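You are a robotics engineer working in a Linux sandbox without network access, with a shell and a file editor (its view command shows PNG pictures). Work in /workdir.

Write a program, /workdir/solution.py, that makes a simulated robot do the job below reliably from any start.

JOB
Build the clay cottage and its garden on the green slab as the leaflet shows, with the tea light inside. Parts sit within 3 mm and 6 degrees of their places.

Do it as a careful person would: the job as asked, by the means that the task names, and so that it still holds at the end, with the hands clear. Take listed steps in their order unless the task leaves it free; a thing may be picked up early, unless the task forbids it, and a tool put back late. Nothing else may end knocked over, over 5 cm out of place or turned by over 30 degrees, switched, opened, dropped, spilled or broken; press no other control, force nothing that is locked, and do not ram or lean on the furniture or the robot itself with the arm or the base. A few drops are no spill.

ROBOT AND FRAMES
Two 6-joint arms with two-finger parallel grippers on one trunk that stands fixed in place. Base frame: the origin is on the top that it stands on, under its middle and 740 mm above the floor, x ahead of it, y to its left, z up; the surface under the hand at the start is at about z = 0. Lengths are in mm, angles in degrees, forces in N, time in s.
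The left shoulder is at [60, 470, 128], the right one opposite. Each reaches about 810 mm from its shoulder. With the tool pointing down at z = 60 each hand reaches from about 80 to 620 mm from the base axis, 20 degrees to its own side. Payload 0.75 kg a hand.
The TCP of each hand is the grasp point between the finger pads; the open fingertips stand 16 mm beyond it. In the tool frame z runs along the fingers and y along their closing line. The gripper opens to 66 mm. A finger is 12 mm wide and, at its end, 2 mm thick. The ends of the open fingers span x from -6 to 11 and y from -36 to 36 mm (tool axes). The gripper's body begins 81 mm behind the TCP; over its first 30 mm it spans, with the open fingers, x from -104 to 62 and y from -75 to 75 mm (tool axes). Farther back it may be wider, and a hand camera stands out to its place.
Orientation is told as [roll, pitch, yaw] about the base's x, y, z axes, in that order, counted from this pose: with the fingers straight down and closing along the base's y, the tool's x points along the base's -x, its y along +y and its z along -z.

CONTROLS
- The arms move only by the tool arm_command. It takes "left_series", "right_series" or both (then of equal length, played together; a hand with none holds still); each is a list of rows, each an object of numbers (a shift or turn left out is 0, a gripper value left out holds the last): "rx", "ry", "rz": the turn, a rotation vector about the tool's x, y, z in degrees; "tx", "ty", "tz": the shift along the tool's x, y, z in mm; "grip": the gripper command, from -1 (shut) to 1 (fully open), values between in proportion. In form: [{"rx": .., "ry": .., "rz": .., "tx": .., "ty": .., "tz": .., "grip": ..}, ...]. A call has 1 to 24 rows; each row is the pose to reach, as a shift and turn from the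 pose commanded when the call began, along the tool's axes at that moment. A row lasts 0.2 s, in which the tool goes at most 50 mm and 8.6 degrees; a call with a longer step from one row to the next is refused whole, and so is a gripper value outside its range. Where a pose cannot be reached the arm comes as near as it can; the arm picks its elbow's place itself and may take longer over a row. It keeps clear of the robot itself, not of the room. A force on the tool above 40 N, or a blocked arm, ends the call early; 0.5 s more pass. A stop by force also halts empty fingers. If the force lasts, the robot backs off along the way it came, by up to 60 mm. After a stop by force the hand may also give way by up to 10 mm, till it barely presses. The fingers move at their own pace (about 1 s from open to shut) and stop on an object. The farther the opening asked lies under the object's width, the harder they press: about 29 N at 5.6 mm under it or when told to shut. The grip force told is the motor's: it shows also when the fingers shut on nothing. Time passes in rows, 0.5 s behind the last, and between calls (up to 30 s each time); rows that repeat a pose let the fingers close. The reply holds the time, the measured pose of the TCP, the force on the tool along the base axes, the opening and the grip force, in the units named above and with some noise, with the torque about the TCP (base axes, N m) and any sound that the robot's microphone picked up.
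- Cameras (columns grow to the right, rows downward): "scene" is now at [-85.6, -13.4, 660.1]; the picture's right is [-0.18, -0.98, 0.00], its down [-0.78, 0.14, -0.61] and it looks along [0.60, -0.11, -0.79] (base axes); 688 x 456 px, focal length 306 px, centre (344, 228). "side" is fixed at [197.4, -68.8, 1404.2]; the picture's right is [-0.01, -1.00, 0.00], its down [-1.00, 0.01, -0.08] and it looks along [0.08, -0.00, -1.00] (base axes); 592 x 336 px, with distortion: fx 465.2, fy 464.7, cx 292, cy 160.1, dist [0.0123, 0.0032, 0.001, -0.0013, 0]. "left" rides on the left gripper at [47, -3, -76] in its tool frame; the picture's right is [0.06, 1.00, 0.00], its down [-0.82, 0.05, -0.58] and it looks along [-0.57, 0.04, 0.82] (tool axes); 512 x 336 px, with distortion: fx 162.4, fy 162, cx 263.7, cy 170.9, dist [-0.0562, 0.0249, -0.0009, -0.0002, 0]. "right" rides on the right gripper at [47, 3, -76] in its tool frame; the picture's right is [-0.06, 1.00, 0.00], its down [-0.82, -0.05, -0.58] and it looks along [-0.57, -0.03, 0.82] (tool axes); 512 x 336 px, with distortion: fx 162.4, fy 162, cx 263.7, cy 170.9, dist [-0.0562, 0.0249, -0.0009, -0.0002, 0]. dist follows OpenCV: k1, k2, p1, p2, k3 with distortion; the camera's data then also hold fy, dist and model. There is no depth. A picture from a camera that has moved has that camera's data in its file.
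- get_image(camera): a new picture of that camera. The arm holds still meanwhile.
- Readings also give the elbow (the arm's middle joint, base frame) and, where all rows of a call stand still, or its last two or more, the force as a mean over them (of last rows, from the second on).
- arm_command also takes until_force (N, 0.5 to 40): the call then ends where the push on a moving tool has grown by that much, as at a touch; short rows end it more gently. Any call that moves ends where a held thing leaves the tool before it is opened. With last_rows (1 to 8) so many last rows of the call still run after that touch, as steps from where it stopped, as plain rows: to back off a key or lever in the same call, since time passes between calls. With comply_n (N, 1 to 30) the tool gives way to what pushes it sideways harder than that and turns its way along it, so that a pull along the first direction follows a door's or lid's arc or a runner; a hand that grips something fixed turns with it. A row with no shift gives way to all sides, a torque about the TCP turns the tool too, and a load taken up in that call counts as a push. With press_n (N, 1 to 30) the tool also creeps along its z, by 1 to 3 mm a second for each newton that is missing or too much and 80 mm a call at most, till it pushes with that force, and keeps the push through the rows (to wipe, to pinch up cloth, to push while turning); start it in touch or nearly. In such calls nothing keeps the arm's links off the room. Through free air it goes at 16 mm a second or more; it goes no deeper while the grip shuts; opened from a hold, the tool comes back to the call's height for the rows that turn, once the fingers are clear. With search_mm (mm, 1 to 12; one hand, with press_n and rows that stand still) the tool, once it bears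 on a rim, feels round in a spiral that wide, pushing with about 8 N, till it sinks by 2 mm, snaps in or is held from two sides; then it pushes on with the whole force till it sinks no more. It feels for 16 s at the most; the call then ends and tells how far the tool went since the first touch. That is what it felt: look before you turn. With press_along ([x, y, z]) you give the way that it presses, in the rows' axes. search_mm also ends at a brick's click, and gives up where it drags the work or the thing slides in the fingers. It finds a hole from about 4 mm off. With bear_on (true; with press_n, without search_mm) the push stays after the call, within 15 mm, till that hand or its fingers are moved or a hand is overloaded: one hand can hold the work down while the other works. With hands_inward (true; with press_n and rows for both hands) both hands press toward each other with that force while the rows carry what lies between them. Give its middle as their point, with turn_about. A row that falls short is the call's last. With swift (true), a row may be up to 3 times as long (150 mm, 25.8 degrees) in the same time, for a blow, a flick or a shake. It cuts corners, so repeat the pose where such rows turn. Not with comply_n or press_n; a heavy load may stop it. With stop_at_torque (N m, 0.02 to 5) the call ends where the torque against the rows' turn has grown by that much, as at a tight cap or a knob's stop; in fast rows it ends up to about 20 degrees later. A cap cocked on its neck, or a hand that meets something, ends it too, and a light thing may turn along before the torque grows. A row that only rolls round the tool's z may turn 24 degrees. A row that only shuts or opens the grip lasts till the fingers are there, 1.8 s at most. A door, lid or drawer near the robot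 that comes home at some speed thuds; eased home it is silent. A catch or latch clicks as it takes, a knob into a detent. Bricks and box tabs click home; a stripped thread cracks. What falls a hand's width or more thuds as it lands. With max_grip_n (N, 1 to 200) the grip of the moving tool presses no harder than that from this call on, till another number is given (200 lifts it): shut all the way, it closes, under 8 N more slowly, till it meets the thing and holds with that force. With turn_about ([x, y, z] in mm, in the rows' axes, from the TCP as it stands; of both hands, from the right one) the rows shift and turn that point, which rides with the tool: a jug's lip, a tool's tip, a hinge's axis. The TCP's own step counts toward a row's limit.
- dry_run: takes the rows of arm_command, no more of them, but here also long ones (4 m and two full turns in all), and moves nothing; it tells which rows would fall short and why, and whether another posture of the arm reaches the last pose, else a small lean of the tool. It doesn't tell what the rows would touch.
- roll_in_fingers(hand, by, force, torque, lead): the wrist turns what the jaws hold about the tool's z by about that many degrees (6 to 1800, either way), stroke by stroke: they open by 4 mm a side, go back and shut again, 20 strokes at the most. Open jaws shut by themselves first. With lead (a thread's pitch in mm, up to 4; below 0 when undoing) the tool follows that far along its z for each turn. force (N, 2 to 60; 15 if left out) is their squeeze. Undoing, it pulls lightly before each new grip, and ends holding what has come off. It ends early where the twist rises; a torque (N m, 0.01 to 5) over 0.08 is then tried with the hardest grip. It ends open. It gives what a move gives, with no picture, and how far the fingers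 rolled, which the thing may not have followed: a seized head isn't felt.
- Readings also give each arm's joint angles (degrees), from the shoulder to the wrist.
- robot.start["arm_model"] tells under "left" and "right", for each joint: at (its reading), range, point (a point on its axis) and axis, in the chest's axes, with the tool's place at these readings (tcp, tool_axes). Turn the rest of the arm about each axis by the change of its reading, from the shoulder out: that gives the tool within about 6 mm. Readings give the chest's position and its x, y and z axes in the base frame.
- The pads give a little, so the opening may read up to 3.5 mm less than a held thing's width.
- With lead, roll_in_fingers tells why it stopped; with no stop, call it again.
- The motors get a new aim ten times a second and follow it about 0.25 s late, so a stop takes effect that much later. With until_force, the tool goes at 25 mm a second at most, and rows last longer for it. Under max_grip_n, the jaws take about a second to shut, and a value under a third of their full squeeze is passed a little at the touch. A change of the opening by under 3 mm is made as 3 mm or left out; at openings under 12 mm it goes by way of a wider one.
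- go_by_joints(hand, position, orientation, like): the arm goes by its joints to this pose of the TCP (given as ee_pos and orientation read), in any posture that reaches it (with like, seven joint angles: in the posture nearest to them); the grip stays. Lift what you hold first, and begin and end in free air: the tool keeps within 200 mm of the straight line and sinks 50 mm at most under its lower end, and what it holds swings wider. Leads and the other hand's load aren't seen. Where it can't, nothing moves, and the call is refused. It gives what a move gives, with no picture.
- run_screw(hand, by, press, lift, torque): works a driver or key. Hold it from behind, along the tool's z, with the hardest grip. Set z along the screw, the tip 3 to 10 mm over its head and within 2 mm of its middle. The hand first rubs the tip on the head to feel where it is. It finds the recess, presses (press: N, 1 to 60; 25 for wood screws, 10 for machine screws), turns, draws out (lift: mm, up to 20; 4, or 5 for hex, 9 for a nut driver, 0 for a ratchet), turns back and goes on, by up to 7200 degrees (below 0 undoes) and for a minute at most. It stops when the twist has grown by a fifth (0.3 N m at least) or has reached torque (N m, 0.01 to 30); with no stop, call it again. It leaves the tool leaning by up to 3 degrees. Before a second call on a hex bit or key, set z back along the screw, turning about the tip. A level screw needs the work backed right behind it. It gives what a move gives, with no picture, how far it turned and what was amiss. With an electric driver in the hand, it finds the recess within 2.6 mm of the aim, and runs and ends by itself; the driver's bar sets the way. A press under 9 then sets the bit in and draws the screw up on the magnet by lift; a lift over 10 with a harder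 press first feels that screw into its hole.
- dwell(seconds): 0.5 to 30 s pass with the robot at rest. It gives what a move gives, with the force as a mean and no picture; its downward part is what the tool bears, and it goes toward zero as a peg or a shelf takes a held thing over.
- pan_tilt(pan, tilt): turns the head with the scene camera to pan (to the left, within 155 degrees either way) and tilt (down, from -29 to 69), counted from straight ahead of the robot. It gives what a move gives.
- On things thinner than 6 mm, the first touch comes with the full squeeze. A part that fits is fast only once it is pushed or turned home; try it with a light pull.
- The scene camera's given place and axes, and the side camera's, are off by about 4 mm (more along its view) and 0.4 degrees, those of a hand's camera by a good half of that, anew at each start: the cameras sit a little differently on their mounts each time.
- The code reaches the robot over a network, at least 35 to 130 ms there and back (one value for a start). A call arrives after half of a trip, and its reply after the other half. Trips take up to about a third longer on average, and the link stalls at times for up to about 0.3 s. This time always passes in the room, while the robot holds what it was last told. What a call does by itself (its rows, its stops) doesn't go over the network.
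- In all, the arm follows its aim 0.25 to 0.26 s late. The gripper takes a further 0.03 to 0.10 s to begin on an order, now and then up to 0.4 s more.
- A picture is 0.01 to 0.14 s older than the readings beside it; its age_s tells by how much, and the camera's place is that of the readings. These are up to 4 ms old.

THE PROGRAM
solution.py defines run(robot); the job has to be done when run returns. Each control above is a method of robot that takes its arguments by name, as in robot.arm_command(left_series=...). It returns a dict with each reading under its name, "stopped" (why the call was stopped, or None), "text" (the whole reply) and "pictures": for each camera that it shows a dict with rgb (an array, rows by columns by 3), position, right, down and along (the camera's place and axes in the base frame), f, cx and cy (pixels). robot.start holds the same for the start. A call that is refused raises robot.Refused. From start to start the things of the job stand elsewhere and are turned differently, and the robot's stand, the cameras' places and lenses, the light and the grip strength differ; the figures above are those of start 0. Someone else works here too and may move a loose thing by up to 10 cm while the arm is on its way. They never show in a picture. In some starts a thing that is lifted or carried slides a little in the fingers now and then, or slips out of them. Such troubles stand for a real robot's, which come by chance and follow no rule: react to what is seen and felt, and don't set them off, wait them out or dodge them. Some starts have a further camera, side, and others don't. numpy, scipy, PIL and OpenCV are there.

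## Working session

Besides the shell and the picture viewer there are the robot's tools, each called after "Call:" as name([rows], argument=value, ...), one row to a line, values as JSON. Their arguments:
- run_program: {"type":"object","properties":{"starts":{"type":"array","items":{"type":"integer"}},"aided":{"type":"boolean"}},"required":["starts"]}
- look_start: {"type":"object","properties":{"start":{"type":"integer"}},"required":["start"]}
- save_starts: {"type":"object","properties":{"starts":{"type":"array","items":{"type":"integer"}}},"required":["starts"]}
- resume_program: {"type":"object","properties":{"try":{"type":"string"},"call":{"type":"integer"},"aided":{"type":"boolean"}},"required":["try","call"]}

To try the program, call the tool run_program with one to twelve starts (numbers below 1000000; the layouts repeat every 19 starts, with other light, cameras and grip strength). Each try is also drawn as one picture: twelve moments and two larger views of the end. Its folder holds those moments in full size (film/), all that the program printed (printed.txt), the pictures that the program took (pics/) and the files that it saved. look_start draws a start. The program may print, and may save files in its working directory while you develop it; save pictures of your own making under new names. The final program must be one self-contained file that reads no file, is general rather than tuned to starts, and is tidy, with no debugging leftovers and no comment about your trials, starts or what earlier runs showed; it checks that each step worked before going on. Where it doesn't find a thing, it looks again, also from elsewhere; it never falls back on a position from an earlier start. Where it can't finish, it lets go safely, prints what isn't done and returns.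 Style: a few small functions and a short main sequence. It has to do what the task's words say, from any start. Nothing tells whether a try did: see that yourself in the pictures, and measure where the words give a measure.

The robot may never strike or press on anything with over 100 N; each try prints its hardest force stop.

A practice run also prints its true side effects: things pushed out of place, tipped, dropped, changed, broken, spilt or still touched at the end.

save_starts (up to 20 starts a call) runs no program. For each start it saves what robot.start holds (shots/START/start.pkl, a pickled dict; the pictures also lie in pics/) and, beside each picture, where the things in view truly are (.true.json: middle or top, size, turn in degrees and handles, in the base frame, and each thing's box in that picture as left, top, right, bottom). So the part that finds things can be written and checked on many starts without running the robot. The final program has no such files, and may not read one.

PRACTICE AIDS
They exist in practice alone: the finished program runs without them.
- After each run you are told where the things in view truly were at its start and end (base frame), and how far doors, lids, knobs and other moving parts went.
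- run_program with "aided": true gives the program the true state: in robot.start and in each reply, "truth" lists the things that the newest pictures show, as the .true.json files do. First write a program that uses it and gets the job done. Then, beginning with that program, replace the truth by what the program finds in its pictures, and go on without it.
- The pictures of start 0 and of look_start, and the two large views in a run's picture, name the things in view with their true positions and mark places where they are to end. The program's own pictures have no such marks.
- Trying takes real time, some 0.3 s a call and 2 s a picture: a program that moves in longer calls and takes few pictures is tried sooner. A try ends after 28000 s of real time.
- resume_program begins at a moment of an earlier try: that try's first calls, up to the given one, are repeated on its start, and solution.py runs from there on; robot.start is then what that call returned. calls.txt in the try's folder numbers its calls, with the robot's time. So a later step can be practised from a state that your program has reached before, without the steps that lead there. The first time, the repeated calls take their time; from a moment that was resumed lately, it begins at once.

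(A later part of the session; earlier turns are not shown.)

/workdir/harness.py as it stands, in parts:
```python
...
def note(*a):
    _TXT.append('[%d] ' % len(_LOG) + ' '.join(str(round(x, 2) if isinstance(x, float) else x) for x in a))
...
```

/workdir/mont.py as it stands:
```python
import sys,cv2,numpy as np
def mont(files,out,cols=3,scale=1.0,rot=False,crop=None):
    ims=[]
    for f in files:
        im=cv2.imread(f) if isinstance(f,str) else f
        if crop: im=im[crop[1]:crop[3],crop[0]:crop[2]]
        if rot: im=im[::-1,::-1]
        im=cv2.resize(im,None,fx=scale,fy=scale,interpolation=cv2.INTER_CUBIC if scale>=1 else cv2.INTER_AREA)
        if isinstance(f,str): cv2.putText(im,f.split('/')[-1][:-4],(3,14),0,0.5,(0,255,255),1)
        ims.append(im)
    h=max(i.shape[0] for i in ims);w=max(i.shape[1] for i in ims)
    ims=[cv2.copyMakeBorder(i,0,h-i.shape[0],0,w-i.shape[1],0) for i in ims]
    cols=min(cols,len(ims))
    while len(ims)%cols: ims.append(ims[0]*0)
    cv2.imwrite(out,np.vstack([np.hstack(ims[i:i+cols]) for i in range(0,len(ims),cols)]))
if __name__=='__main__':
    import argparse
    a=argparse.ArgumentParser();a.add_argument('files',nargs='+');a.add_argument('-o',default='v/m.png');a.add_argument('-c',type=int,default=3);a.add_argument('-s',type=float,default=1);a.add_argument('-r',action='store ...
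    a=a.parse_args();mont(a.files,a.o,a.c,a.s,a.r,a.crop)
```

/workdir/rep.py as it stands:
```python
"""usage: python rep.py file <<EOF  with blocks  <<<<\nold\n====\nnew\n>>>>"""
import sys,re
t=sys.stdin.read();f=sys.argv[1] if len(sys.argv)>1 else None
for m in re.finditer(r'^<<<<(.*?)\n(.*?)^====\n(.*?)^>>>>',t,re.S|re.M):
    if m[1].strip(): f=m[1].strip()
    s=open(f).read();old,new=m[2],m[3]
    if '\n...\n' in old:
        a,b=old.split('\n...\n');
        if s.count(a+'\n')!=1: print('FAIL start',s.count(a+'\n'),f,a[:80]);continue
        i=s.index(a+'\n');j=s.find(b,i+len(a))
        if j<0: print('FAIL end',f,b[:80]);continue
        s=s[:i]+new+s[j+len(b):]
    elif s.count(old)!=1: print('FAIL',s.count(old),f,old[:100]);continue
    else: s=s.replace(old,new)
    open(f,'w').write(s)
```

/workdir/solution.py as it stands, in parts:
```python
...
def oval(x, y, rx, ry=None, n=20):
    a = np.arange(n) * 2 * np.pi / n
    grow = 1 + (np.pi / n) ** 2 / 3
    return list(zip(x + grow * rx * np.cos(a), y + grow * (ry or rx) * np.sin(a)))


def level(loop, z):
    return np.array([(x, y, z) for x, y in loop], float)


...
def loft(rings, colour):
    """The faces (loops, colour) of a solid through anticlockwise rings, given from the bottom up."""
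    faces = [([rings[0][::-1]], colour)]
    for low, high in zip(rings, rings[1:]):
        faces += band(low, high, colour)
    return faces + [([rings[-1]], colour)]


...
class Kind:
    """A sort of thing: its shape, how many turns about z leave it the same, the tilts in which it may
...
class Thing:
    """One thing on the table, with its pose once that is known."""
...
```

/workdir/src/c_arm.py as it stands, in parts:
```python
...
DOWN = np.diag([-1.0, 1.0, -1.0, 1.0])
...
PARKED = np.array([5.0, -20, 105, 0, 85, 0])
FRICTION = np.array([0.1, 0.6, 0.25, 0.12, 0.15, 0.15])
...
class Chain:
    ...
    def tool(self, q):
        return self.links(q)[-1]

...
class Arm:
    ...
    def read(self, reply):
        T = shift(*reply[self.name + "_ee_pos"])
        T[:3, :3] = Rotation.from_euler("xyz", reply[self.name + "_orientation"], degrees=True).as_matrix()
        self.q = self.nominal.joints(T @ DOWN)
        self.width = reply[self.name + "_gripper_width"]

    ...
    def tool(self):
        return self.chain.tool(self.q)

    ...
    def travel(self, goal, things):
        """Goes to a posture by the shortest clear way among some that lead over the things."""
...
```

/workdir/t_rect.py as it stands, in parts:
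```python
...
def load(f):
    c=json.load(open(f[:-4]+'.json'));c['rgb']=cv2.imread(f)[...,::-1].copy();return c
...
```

```bash
cd /workdir && python mont.py runs/007_start2/pics/00[1-9]_scene.png -s 2 -o v/a.png; python mont.py $(ls runs/007_start2/pics/*_{left,right}.png | grep -v 000_ | awk 'NR%2==0') -c 4 -s .75 -r -o v/b.png
```

```text
(no output)
```

View /workdir/v/a.png

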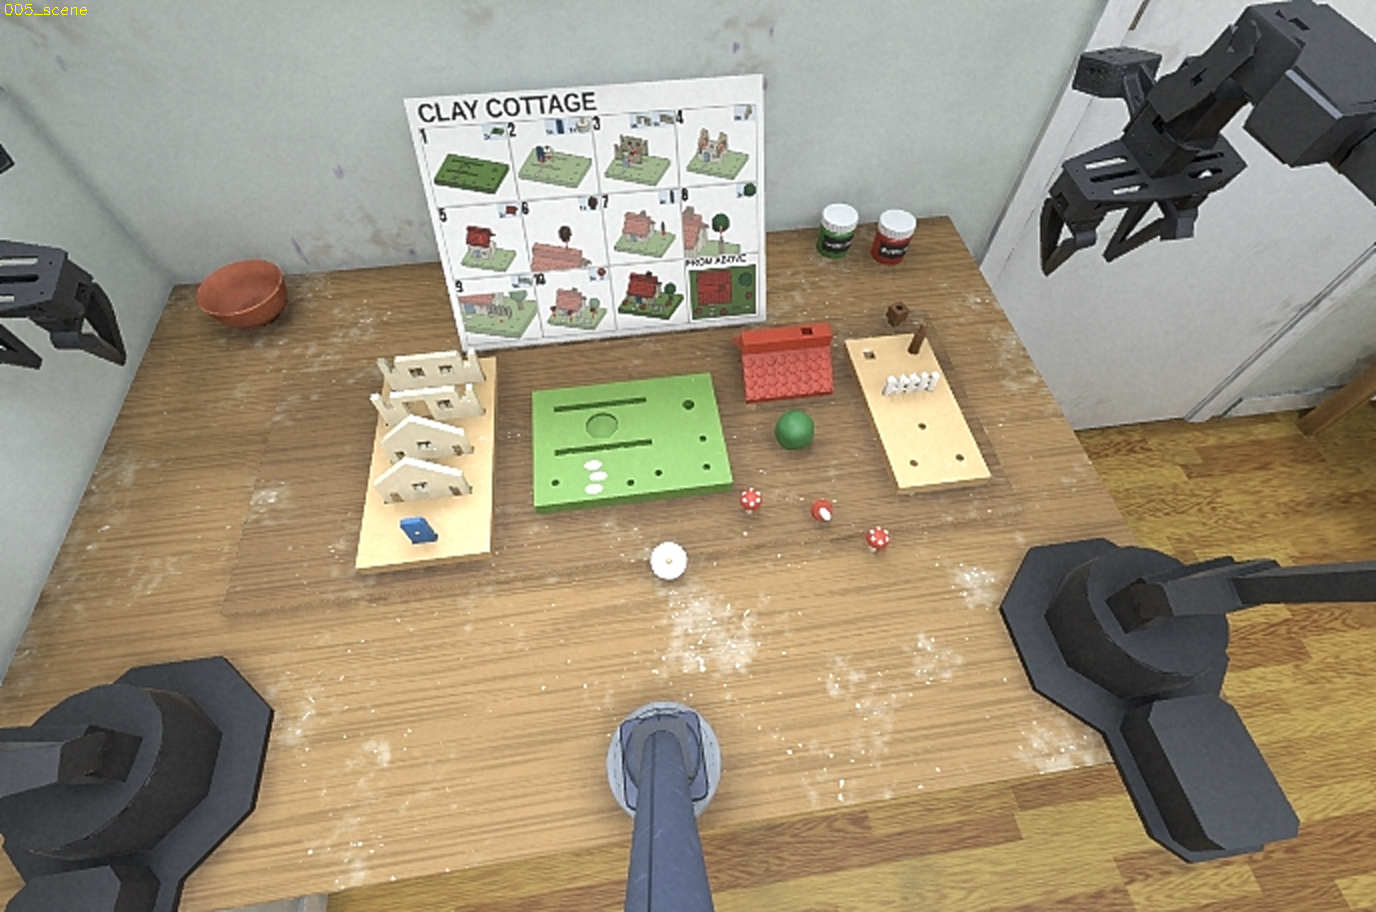

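View /workdir/v/b.png

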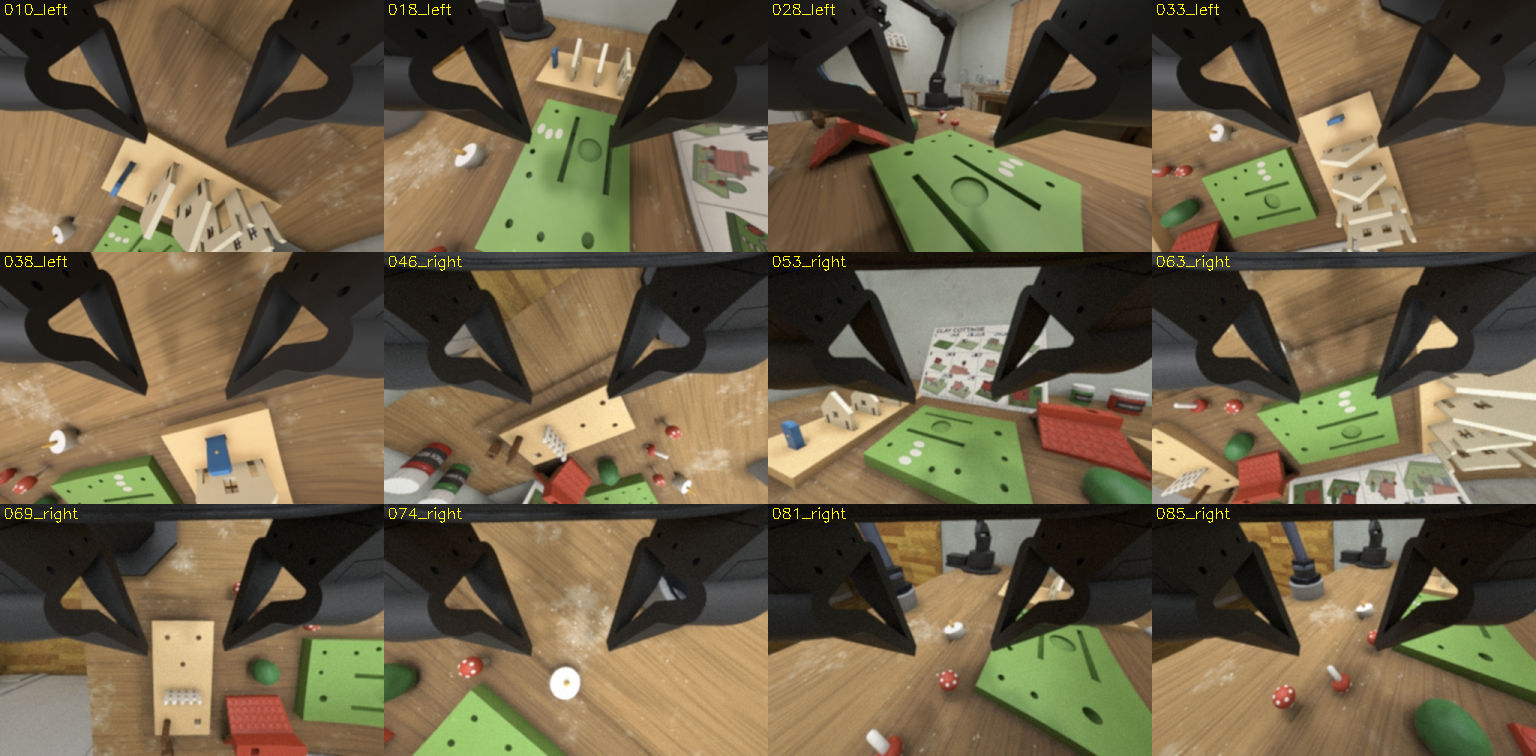

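```bash
cd /workdir && python rep.py <<'E'
<<<< src/c_arm.py
LOWEST, HIGHEST = np.array([[-100, -80, 16, -120, 12, -168], [120, 66, 165, 120, 120, 168]])
====
LOWEST, HIGHEST = np.array([[-30, -80, 30, -120, 12, -168], [105, 66, 160, 120, 120, 168]])
>>>>
<<<<
        return q if (q > LOWEST).all() and (q < HIGHEST).all() and q[2] > 30 else None
====
        return q if (q > LOWEST).all() and (q < HIGHEST).all() else None
>>>>
<<<<
    def send(self, aims, **options):
====
    def anchor(self, q):
        """Goes to a posture by its absolute pose, after which the pose that rows count from is known."""
        T = self.nominal.tool(q)
        angles = Rotation.from_matrix((T @ DOWN)[:3, :3]).as_euler("xyz", degrees=True)
        self.read(self.robot.go_by_joints(hand=self.name, position=T[:3, 3].tolist(),
                                          orientation=angles.tolist(), like=np.insert(q, 2, 0).tolist()))
        self.aim, self.sense = q, np.clip((q - self.q) / FRICTION, -1, 1)

    def send(self, aims, **options):
>>>>
<<<< x4.py
    for a in (L,R): a.travel(PARKED,[])
====
    for a in (L,R): a.travel(PARKED,[]);note(a.aim-a.q);a.anchor(PARKED);note(a.aim-a.q)
    note(robot.dry_run(left_series=[dict(tz=10)])['text']);note(robot.dry_run(left_series=[dict(tx=-700)])['text'])
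>>>>
<<<<
    g=lambda k:[t for t in th if t.kind is k]
====
    th.append(Thing(Kind('m',loft([level(oval(0,0,65),0),level(oval(-100,0,60),700)],'w')),np.eye(4)))
    g=lambda k:[t for t in th if t.kind is k]
>>>>
E
cat src/[a-c]_*.py x4.py harness.py > solution.py
```

```text
(no output)
```

Call:
run_program(starts=[4,7,9,12,15,17,18], aided=true)

```text
start 4: the program ran to its end; ended at 138 s after 69 calls; force stops 0; side effects: none; picture: runs/008_start4/film.png
truly, at the start (base frame, mm): green clay garden slab middle [385.0, 11.0, 19.0], turned 100.0 degrees; battery tea light middle [116.0, -192.0, 17.0], turned -58.0 degrees; cottage back wall middle [476.0, 230.0, 46.0], turned -90.0 degrees; cottage doorway wall middle [421.0, 230.0, 46.0], turned -90.0 degrees; blue clay door middle [256.0, 230.0, 42.0], turned -90.0 degrees; cottage gable wall middle [366.0, 230.0, 57.0], turned -90.0 degrees; cottage gable wall middle [311.0, 230.0, 57.0], turned -90.0 degrees; red clay roof middle [456.0, -210.0, 41.0], turned -90.0 degrees; square clay chimney middle [555.0, -301.0, 16.0], turned 64.0 degrees; clay tree trunk middle [446.0, -385.0, 44.0], turned -90.0 degrees; clay tree crown middle [341.0, -200.0, 30.0], turned -90.0 degrees; white clay fence middle [381.0, -355.0, 36.0], turned -90.0 degrees; red clay toadstool middle [171.0, -326.0, 18.0], turned 80.0 degrees; red clay toadstool middle [195.0, -441.0, 18.0], turned -145.0 degrees; red clay toadstool middle [199.0, -392.0, 18.0], turned -147.0 degrees; cottage ware board middle [371.0, 0.0, 5.0], turned -90.0 degrees
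truly, at the end (base frame, mm): green clay garden slab middle [385.0, 11.0, 19.0], turned 100.0 degrees; battery tea light middle [116.0, -192.0, 17.0], turned -58.0 degrees; cottage back wall middle [476.0, 230.0, 46.0], turned -90.0 degrees; cottage doorway wall middle [421.0, 230.0, 46.0], turned -90.0 degrees; blue clay door middle [256.0, 230.0, 42.0], turned -90.0 degrees; cottage gable wall middle [366.0, 230.0, 57.0], turned -90.0 degrees; cottage gable wall middle [311.0, 230.0, 57.0], turned -90.0 degrees; red clay roof middle [456.0, -210.0, 41.0], turned -90.0 degrees; square clay chimney middle [555.0, -301.0, 16.0], turned 64.0 degrees; clay tree trunk middle [446.0, -385.0, 44.0], turned -90.0 degrees; clay tree crown middle [341.0, -200.0, 30.0], turned -90.0 degrees; white clay fence middle [381.0, -355.0, 36.0], turned -90.0 degrees; red clay toadstool middle [172.0, -251.0, 18.0], turned -93.0 degrees; red clay toadstool middle [195.0, -441.0, 18.0], turned -145.0 degrees; red clay toadstool middle [199.0, -392.0, 18.0], turned -147.0 degrees; garden pieces block middle [361.0, -355.0, 18.0], turned -90.0 degrees

start 7: the program ran to its end; ended at 138 s after 69 calls; force stops 0; side effects: none; picture: runs/008_start7/film.png
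truly, at the start (base frame, mm): green clay garden slab middle [409.0, 14.0, 19.0], turned -101.0 degrees; battery tea light middle [230.0, 9.0, 26.0], turned 70.0 degrees; cottage back wall middle [476.0, 230.0, 46.0], turned -90.0 degrees; cottage doorway wall middle [421.0, 230.0, 46.0], turned -90.0 degrees; blue clay door middle [256.0, 230.0, 42.0], turned -90.0 degrees; cottage gable wall middle [366.0, 230.0, 57.0], turned -90.0 degrees; cottage gable wall middle [311.0, 230.0, 57.0], turned -90.0 degrees; red clay roof middle [456.0, -210.0, 41.0], turned -90.0 degrees; square clay chimney middle [530.0, -367.0, 25.0], turned 5.0 degrees; clay tree trunk middle [446.0, -385.0, 44.0], turned -90.0 degrees; clay tree crown middle [341.0, -200.0, 30.0], turned -90.0 degrees; white clay fence middle [381.0, -355.0, 36.0], turned -90.0 degrees; red clay toadstool middle [186.0, -163.0, 18.0], turned -47.0 degrees; red clay toadstool middle [164.0, -317.0, 18.0], turned 109.0 degrees; red clay toadstool middle [326.0, -355.0, 33.0], turned -90.0 degrees; cottage ware board middle [371.0, 0.0, 5.0], turned -90.0 degrees
truly, at the end (base frame, mm): green clay garden slab middle [409.0, 14.0, 19.0], turned -101.0 degrees; battery tea light middle [230.0, 9.0, 26.0], turned 70.0 degrees; cottage back wall middle [476.0, 230.0, 46.0], turned -90.0 degrees; cottage doorway wall middle [421.0, 230.0, 46.0], turned -90.0 degrees; blue clay door middle [256.0, 230.0, 42.0], turned -90.0 degrees; cottage gable wall middle [366.0, 230.0, 57.0], turned -90.0 degrees; cottage gable wall middle [311.0, 230.0, 57.0], turned -90.0 degrees; red clay roof middle [446.0, -181.0, 41.0], turned -90.0 degrees; square clay chimney middle [530.0, -367.0, 25.0], turned 5.0 degrees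; clay tree trunk middle [446.0, -385.0, 44.0], turned -90.0 degrees; clay tree crown middle [341.0, -200.0, 30.0], turned -90.0 degrees; white clay fence middle [381.0, -355.0, 36.0], turned -90.0 degrees; red clay toadstool middle [186.0, -163.0, 18.0], turned -47.0 degrees; red clay toadstool middle [164.0, -317.0, 18.0], turned 109.0 degrees; red clay toadstool middle [326.0, -355.0, 33.0], turned -90.0 degrees; garden pieces block middle [361.0, -355.0, 18.0], turned -90.0 degrees

start 9: the program ran to its end; ended at 28 s after 16 calls; force stops 0; side effects: none; picture: runs/008_start9/film.png
truly, at the start (base frame, mm): green clay garden slab middle [357.0, -35.0, 19.0], turned 107.0 degrees; battery tea light middle [108.0, -10.0, 17.0], turned 177.0 degrees; cottage back wall middle [426.0, 180.0, 46.0], turned -90.0 degrees; cottage doorway wall middle [371.0, 180.0, 46.0], turned -90.0 degrees; blue clay door middle [206.0, 180.0, 42.0], turned -90.0 degrees; cottage gable wall middle [316.0, 180.0, 57.0], turned -90.0 degrees; cottage gable wall middle [261.0, 180.0, 57.0], turned -90.0 degrees; red clay roof middle [406.0, -260.0, 41.0], turned -90.0 degrees; square clay chimney middle [518.0, -322.0, 16.0], turned -130.0 degrees; clay tree trunk middle [396.0, -435.0, 44.0], turned -90.0 degrees; clay tree crown middle [291.0, -250.0, 30.0], turned -90.0 degrees; white clay fence middle [331.0, -405.0, 36.0], turned -90.0 degrees; red clay toadstool middle [151.0, -181.0, 18.0], turned 105.0 degrees; red clay toadstool middle [115.0, -362.0, 18.0], turned -84.0 degrees; red clay toadstool middle [132.0, -228.0, 13.0], turned -80.0 degrees; garden pieces block middle [311.0, -405.0, 18.0], turned -90.0 degrees
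truly, at the end (base frame, mm): green clay garden slab middle [357.0, -35.0, 19.0], turned 107.0 degrees; battery tea light middle [108.0, -10.0, 17.0], turned 177.0 degrees; cottage back wall middle [426.0, 180.0, 46.0], turned -90.0 degrees; cottage doorway wall middle [371.0, 180.0, 46.0], turned -90.0 degrees; blue clay door middle [206.0, 180.0, 42.0], turned -90.0 degrees; cottage gable wall middle [316.0, 180.0, 57.0], turned -90.0 degrees; cottage gable wall middle [261.0, 180.0, 57.0], turned -90.0 degrees; red clay roof middle [406.0, -260.0, 41.0], turned -90.0 degrees; square clay chimney middle [518.0, -322.0, 16.0], turned -130.0 degrees; clay tree trunk middle [396.0, -435.0, 44.0], turned -90.0 degrees; clay tree crown middle [291.0, -250.0, 30.0], turned -90.0 degrees; white clay fence middle [331.0, -405.0, 36.0], turned -90.0 degrees; red clay toadstool middle [151.0, -181.0, 18.0], turned 105.0 degrees; red clay toadstool middle [115.0, -362.0, 18.0], turned -84.0 degrees; red clay toadstool middle [132.0, -228.0, 13.0], turned -80.0 degrees; slab rack middle [321.0, 180.0, 18.0], turned -90.0 degrees
.py", line 457, in follow
    self.send(aims + aims[-1:], **options)
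    ~~~~~~~~~^^^^^^^^^^^^^^^^^^^^^^^^^^^^^
  File "solution.py", line 441, in send
    raise Trouble(f"the {self.name} arm was stopped: {reply['stopped']}")
<run_path>.Trouble: the left arm was stopped: stopped in row 17 (left hand): the arm was blocked (upper arm on something outside); the commanded pose is now the measured one

start 12: the program ran to its end; ended at 13 s after 9 calls; force stops 0; side effects: none; picture: runs/008_start12/film.png
truly, at the start (base frame, mm): green clay garden slab middle [401.0, -31.0, 19.0], turned -173.0 degrees; battery tea light middle [172.0, 4.0, 17.0], turned -134.0 degrees; cottage back wall middle [476.0, 180.0, 46.0], turned -90.0 degrees; cottage doorway wall middle [421.0, 180.0, 46.0], turned -90.0 degrees; blue clay door middle [256.0, 180.0, 42.0], turned -90.0 degrees; cottage gable wall middle [366.0, 180.0, 57.0], turned -90.0 degrees; cottage gable wall middle [311.0, 180.0, 57.0], turned -90.0 degrees; red clay roof middle [467.0, -223.0, 41.0], turned -103.0 degrees; square clay chimney middle [417.0, -513.0, 16.0], turned 26.0 degrees; clay tree trunk middle [446.0, -435.0, 44.0], turned -90.0 degrees; clay tree crown middle [341.0, -250.0, 30.0], turned -90.0 degrees; white clay fence middle [381.0, -405.0, 36.0], turned -90.0 degrees; red clay toadstool middle [230.0, -105.0, 27.0], turned 69.0 degrees; red clay toadstool middle [229.0, -315.0, 27.0], turned -143.0 degrees; red clay toadstool middle [188.0, -347.0, 18.0], turned 4.0 degrees; slab rack middle [371.0, 180.0, 18.0], turned -90.0 degrees
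truly, at the end (base frame, mm): green clay garden slab middle [401.0, -31.0, 19.0], turned -173.0 degrees; battery tea light middle [172.0, 4.0, 17.0], turned -134.0 degrees; cottage back wall middle [476.0, 180.0, 46.0], turned -90.0 degrees; cottage doorway wall middle [421.0, 180.0, 46.0], turned -90.0 degrees; blue clay door middle [256.0, 180.0, 42.0], turned -90.0 degrees; cottage gable wall middle [366.0, 180.0, 57.0], turned -90.0 degrees; cottage gable wall middle [311.0, 180.0, 57.0], turned -90.0 degrees; red clay roof middle [467.0, -223.0, 41.0], turned -103.0 degrees; square clay chimney middle [417.0, -513.0, 16.0], turned 26.0 degrees; clay tree trunk middle [446.0, -435.0, 44.0], turned -90.0 degrees; clay tree crown middle [341.0, -250.0, 30.0], turned -90.0 degrees; white clay fence middle [381.0, -405.0, 36.0], turned -90.0 degrees; red clay toadstool middle [230.0, -105.0, 27.0], turned 69.0 degrees; red clay toadstool middle [229.0, -315.0, 27.0], turned -143.0 degrees; red clay toadstool middle [188.0, -347.0, 18.0], turned 4.0 degrees; slab rack middle [371.0, 180.0, 18.0], turned -90.0 degrees
.py", line 457, in follow
    self.send(aims + aims[-1:], **options)
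    ~~~~~~~~~^^^^^^^^^^^^^^^^^^^^^^^^^^^^^
  File "solution.py", line 441, in send
    raise Trouble(f"the {self.name} arm was stopped: {reply['stopped']}")
<run_path>.Trouble: the left arm was stopped: stopped in row 10 (left hand): the arm was blocked (upper arm on something outside); the commanded pose is now the measured one

start 15: the program ran to its end; ended at 51 s after 27 calls; force stops 0; side effects: none; picture: runs/008_start15/film.png
truly, at the start (base frame, mm): green clay garden slab middle [325.0, 8.0, 19.0], turned -63.0 degrees; battery tea light middle [64.0, -181.0, 17.0], turned 96.0 degrees; cottage back wall middle [426.0, 230.0, 46.0], turned -90.0 degrees; cottage doorway wall middle [371.0, 230.0, 46.0], turned -90.0 degrees; blue clay door middle [206.0, 230.0, 42.0], turned -90.0 degrees; cottage gable wall middle [316.0, 230.0, 57.0], turned -90.0 degrees; cottage gable wall middle [261.0, 230.0, 57.0], turned -90.0 degrees; red clay roof middle [406.0, -210.0, 41.0], turned -90.0 degrees; square clay chimney middle [435.0, -463.0, 10.0], turned 172.0 degrees; clay tree trunk middle [396.0, -385.0, 44.0], turned -90.0 degrees; clay tree crown middle [291.0, -200.0, 30.0], turned -90.0 degrees; white clay fence middle [331.0, -355.0, 36.0], turned -90.0 degrees; red clay toadstool middle [158.0, -306.0, 27.0], turned 35.0 degrees; red clay toadstool middle [220.0, -216.0, 27.0], turned 118.0 degrees; red clay toadstool middle [276.0, -355.0, 33.0], turned -90.0 degrees; cottage ware board middle [321.0, 0.0, 5.0], turned -90.0 degrees
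truly, at the end (base frame, mm): green clay garden slab middle [325.0, 8.0, 19.0], turned -63.0 degrees; battery tea light middle [64.0, -181.0, 17.0], turned 96.0 degrees; cottage back wall middle [426.0, 230.0, 46.0], turned -90.0 degrees; cottage doorway wall middle [371.0, 230.0, 46.0], turned -90.0 degrees; blue clay door middle [206.0, 230.0, 42.0], turned -90.0 degrees; cottage gable wall middle [316.0, 230.0, 57.0], turned -90.0 degrees; cottage gable wall middle [261.0, 230.0, 57.0], turned -90.0 degrees; red clay roof middle [406.0, -210.0, 41.0], turned -90.0 degrees; square clay chimney middle [435.0, -463.0, 10.0], turned 172.0 degrees; clay tree trunk middle [396.0, -385.0, 44.0], turned -90.0 degrees; clay tree crown middle [291.0, -200.0, 30.0], turned -90.0 degrees; white clay fence middle [331.0, -355.0, 36.0], turned -90.0 degrees; red clay toadstool middle [158.0, -306.0, 27.0], turned 35.0 degrees; red clay toadstool middle [220.0, -216.0, 27.0], turned 118.0 degrees; red clay toadstool middle [276.0, -355.0, 33.0], turned -90.0 degrees; slab rack middle [321.0, 230.0, 18.0], turned -90.0 degrees
.py", line 457, in follow
    self.send(aims + aims[-1:], **options)
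    ~~~~~~~~~^^^^^^^^^^^^^^^^^^^^^^^^^^^^^
  File "solution.py", line 441, in send
    raise Trouble(f"the {self.name} arm was stopped: {reply['stopped']}")
<run_path>.Trouble: the left arm was stopped: stopped in row 13 (left hand): the arm was blocked (upper arm on something outside); the commanded pose is now the measured one

start 17: the program ran to its end; ended at 136 s after 68 calls; force stops 0; side effects: none; picture: runs/008_start17/film.png
truly, at the start (base frame, mm): green clay garden slab middle [404.0, 17.0, 19.0], turned -179.0 degrees; battery tea light middle [152.0, -215.0, 17.0], turned 31.0 degrees; cottage back wall middle [476.0, 230.0, 46.0], turned -90.0 degrees; cottage doorway wall middle [421.0, 230.0, 46.0], turned -90.0 degrees; blue clay door middle [256.0, 230.0, 42.0], turned -90.0 degrees; cottage gable wall middle [366.0, 230.0, 57.0], turned -90.0 degrees; cottage gable wall middle [311.0, 230.0, 57.0], turned -90.0 degrees; red clay roof middle [456.0, -210.0, 41.0], turned -90.0 degrees; square clay chimney middle [566.0, -435.0, 10.0], turned 105.0 degrees; clay tree trunk middle [446.0, -385.0, 44.0], turned -90.0 degrees; clay tree crown middle [341.0, -200.0, 30.0], turned -90.0 degrees; white clay fence middle [381.0, -355.0, 36.0], turned -90.0 degrees; red clay toadstool middle [248.0, -46.0, 27.0], turned 0.0 degrees; red clay toadstool middle [210.0, -328.0, 27.0], turned -142.0 degrees; red clay toadstool middle [189.0, -270.0, 18.0], turned 81.0 degrees; slab rack middle [371.0, 230.0, 18.0], turned -90.0 degrees
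truly, at the end (base frame, mm): green clay garden slab middle [404.0, 17.0, 19.0], turned -179.0 degrees; battery tea light middle [152.0, -215.0, 17.0], turned 31.0 degrees; cottage back wall middle [476.0, 230.0, 46.0], turned -90.0 degrees; cottage doorway wall middle [421.0, 230.0, 46.0], turned -90.0 degrees; blue clay door middle [256.0, 230.0, 42.0], turned -90.0 degrees; cottage gable wall middle [366.0, 230.0, 57.0], turned -90.0 degrees; cottage gable wall middle [311.0, 230.0, 57.0], turned -90.0 degrees; red clay roof middle [456.0, -210.0, 41.0], turned -90.0 degrees; square clay chimney middle [566.0, -435.0, 10.0], turned 105.0 degrees; clay tree trunk middle [446.0, -385.0, 44.0], turned -90.0 degrees; clay tree crown middle [341.0, -200.0, 30.0], turned -90.0 degrees; white clay fence middle [381.0, -355.0, 36.0], turned -90.0 degrees; red clay toadstool middle [248.0, -46.0, 27.0], turned 0.0 degrees; red clay toadstool middle [210.0, -328.0, 27.0], turned -142.0 degrees; red clay toadstool middle [189.0, -270.0, 18.0], turned 81.0 degrees; garden pieces block middle [361.0, -355.0, 18.0], turned -90.0 degrees

start 18: the program ran to its end; ended at 47 s after 26 calls; force stops 0; side effects: none; picture: runs/008_start18/film.png
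truly, at the start (base frame, mm): green clay garden slab middle [363.0, -51.0, 19.0], turned -173.0 degrees; battery tea light middle [73.0, -134.0, 17.0], turned -115.0 degrees; cottage back wall middle [426.0, 180.0, 46.0], turned -90.0 degrees; cottage doorway wall middle [371.0, 180.0, 46.0], turned -90.0 degrees; blue clay door middle [206.0, 180.0, 42.0], turned -90.0 degrees; cottage gable wall middle [316.0, 180.0, 57.0], turned -90.0 degrees; cottage gable wall middle [261.0, 180.0, 57.0], turned -90.0 degrees; red clay roof middle [406.0, -260.0, 41.0], turned -90.0 degrees; square clay chimney middle [511.0, -326.0, 16.0], turned 113.0 degrees; clay tree trunk middle [396.0, -435.0, 44.0], turned -90.0 degrees; clay tree crown middle [291.0, -250.0, 30.0], turned -90.0 degrees; white clay fence middle [331.0, -405.0, 36.0], turned -90.0 degrees; red clay toadstool middle [142.0, -138.0, 18.0], turned -118.0 degrees; red clay toadstool middle [137.0, -288.0, 9.0], turned -101.0 degrees; red clay toadstool middle [276.0, -405.0, 33.0], turned -90.0 degrees; slab rack middle [321.0, 180.0, 18.0], turned -90.0 degrees
truly, at the end (base frame, mm): green clay garden slab middle [363.0, -51.0, 19.0], turned -173.0 degrees; battery tea light middle [73.0, -134.0, 17.0], turned -115.0 degrees; cottage back wall middle [426.0, 180.0, 46.0], turned -90.0 degrees; cottage doorway wall middle [371.0, 180.0, 46.0], turned -90.0 degrees; blue clay door middle [206.0, 180.0, 42.0], turned -90.0 degrees; cottage gable wall middle [316.0, 180.0, 57.0], turned -90.0 degrees; cottage gable wall middle [261.0, 180.0, 57.0], turned -90.0 degrees; red clay roof middle [406.0, -260.0, 41.0], turned -90.0 degrees; square clay chimney middle [511.0, -326.0, 16.0], turned 113.0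 degrees; clay tree trunk middle [396.0, -435.0, 44.0], turned -90.0 degrees; clay tree crown middle [291.0, -250.0, 30.0], turned -90.0 degrees; white clay fence middle [331.0, -405.0, 36.0], turned -90.0 degrees; red clay toadstool middle [142.0, -138.0, 18.0], turned -118.0 degrees; red clay toadstool middle [137.0, -288.0, 9.0], turned -101.0 degrees; red clay toadstool middle [276.0, -405.0, 33.0], turned -90.0 degrees; slab rack middle [321.0, 180.0, 18.0], turned -90.0 degrees
.py", line 457, in follow
    self.send(aims + aims[-1:], **options)
    ~~~~~~~~~^^^^^^^^^^^^^^^^^^^^^^^^^^^^^
  File "solution.py", line 441, in send
    raise Trouble(f"the {self.name} arm was stopped: {reply['stopped']}")
<run_path>.Trouble: the left arm was stopped: stopped in row 12 (left hand): the arm was blocked (upper arm on something outside); the commanded pose is now the measured one
```

```bash
cd /workdir; head -22 runs/008_start4/notes.txt | cut -c1-420; tail -1 runs/008_start4/notes.txt; python - <<'E'
import pickle
for n in (9,12,15,18):
    s,L=pickle.load(open(f'runs/008_start{n}/log.pkl','rb'));o=L[-1][2];p=[l for l in L[:-1] if 'left_elbow' in l[2]][-1][2]
    print(n,p['left_joint angles'],o['left_joint angles'],o['left_elbow'],o['left_ee_pos'],o['left_contact_force'],o['text'])
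E
```

```text
[1] [ 0.51 -0.47  0.19 -1.06 -0.33  0.44]
[2] [ 0.05 -0.01 -0.13 -0.01 -0.16  0.05]
[3] [ 0.72 -0.42  0.27 -0.68 -0.15  0.42]
[4] [ 0.23 -0.17  0.08 -0.29 -0.1  -0.05]
[4] TEXT None | every row is in reach
[5] every row is in reach
[5] TEXT None | left hand would fall short: row 1 (row 1: the arm is stretched; short by 468.0 mm and 0.0 degrees; no clear posture reaches the last pose from here)
[6] left hand would fall short: row 1 (row 1: the arm is stretched; short by 468.0 mm and 0.0 degrees; no clear posture reaches the last pose from here)
[10] left [ 58.32 -28.29 140.58 -37.6   40.79  61.44] [-0.05  0.67  0.33 -0.29 -0.46  0.81]
[12] left [ 73.36  27.26  80.38 -42.41  65.95  89.11] [ 0.01  0.39  0.53  0.46  0.21 -0.63]
[15] left [ 51.35  -0.63 115.79  12.86  25.72 161.73] [ 0.14 -0.39 -0.38 -0.35  0.11  0.04]
[17] left [ 33.53  55.95  31.93  39.09 102.15  78.6 ] [-0.06  0.12 -0.3   0.03  0.1  -0.31]
[19] left [-11.68 -18.52 158.4   82.11  56.1   47.48] [-0.21 -0.83  0.14 -0.37  0.05 -0.33]
[23] left [  11.18   29.76   70.28   31.27  105.27 -127.32] [ 0.04  1.2   0.37  0.34 -0.22  0.15]
[26] left [ 79.12  44.3   45.71 -39.64  95.84 -82.98] [ 0.3  -0.59  0.17  0.34 -0.66  0.7 ]
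[28] left [  65.27    1.61  113.04  -31.16   32.02 -132.98] [-0.02  0.33 -0.45 -0.38  0.67  0.04]
[30] left [  72.39    1.91  135.78 -113.78   30.46  -45.33] [-0.29 -0.13 -0.28  0.43  0.01 -0.7 ]
[32] door [101.36 -12.69 157.98 -74.44  57.21 -42.05] [-0.42 -0.24 -0.   -0.83 -0.38  0.87]
[36] right [31.94 35.12 62.17 40.32 83.18 86.78] [ 0.03  1.01  0.31 -0.44 -0.02  0.16]
[38] right [ 78.73  50.08  33.35 -40.27 100.63  92.45] [ 0.13 -0.32  0.91  0.69 -0.18  0.13]
[41] right [ 53.74   2.31 112.16   9.21  25.98 166.91] [-0.06  0.22 -1.23 -0.22  0.59 -0.62]
[43] right [-16.3  -43.78 150.59  40.32  55.74 105.51] [ 0.91 -0.45  0.11 -0.42 -1.24  0.65]
[69] real 224.62 cpu 3.25
9 [24.5, 35.9, 0.0, 59.5, 28.8, 112.5, -131.1] [53.8, -20.9, 0.0, 129.8, -14.8, 47.5, -140.1] [30.1, 511.8, 429.9] [275.6, 239.2, 153.7] [-0.7, 0.0, -2.0] the left upper arm leant on something, up to 46 N
hardest press of base, trunk or arm so far: 44 N
stops so far: 1
stopped in row 17 (left hand): the arm was blocked (upper arm on something outside); the commanded pose is now the measured one
12 [4.7, -19.9, 0.0, 105.3, 0.2, 85.0, -0.2] [38.5, -24.7, 0.0, 134.1, -6.1, 36.9, 8.8] [3.9, 514.0, 425.9] [320.7, 278.8, 160.2] [-1.0, 0.6, -2.0] the left upper arm leant on something, up to 27 N
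stops so far: 1
stopped in row 10 (left hand): the arm was blocked (upper arm on something outside); the commanded pose is now the measured one
15 [60.9, 35.2, 0.0, 54.9, 0.3, 90.2, -159.1] [50.6, -34.6, 0.0, 138.8, -8.1, 41.4, -164.5] [-16.9, 564.0, 408.8] [254.2, 263.7, 171.5] [-1.3, 0.0, -2.6] the left upper arm leant on something, up to 58 N
hardest press of base, trunk or arm so far: 53 N
stops so far: 1
stopped in row 13 (left hand): the arm was blocked (upper arm on something outside); the commanded pose is now the measured one
18 [55.1, 28.4, 0.0, 70.8, 9.4, 62.6, 151.6] [34.1, -22.9, 0.0, 135.7, 23.7, 36.8, 134.6] [8.0, 505.0, 428.1] [297.6, 251.5, 148.4] [1.8, -0.4, 1.0] the left upper arm leant on something, up to 71 N
hardest press of base, trunk or arm so far: 69 N
stops so far: 1
stopped in row 12 (left hand): the arm was blocked (upper arm on something outside); the commanded pose is now the measured one
```

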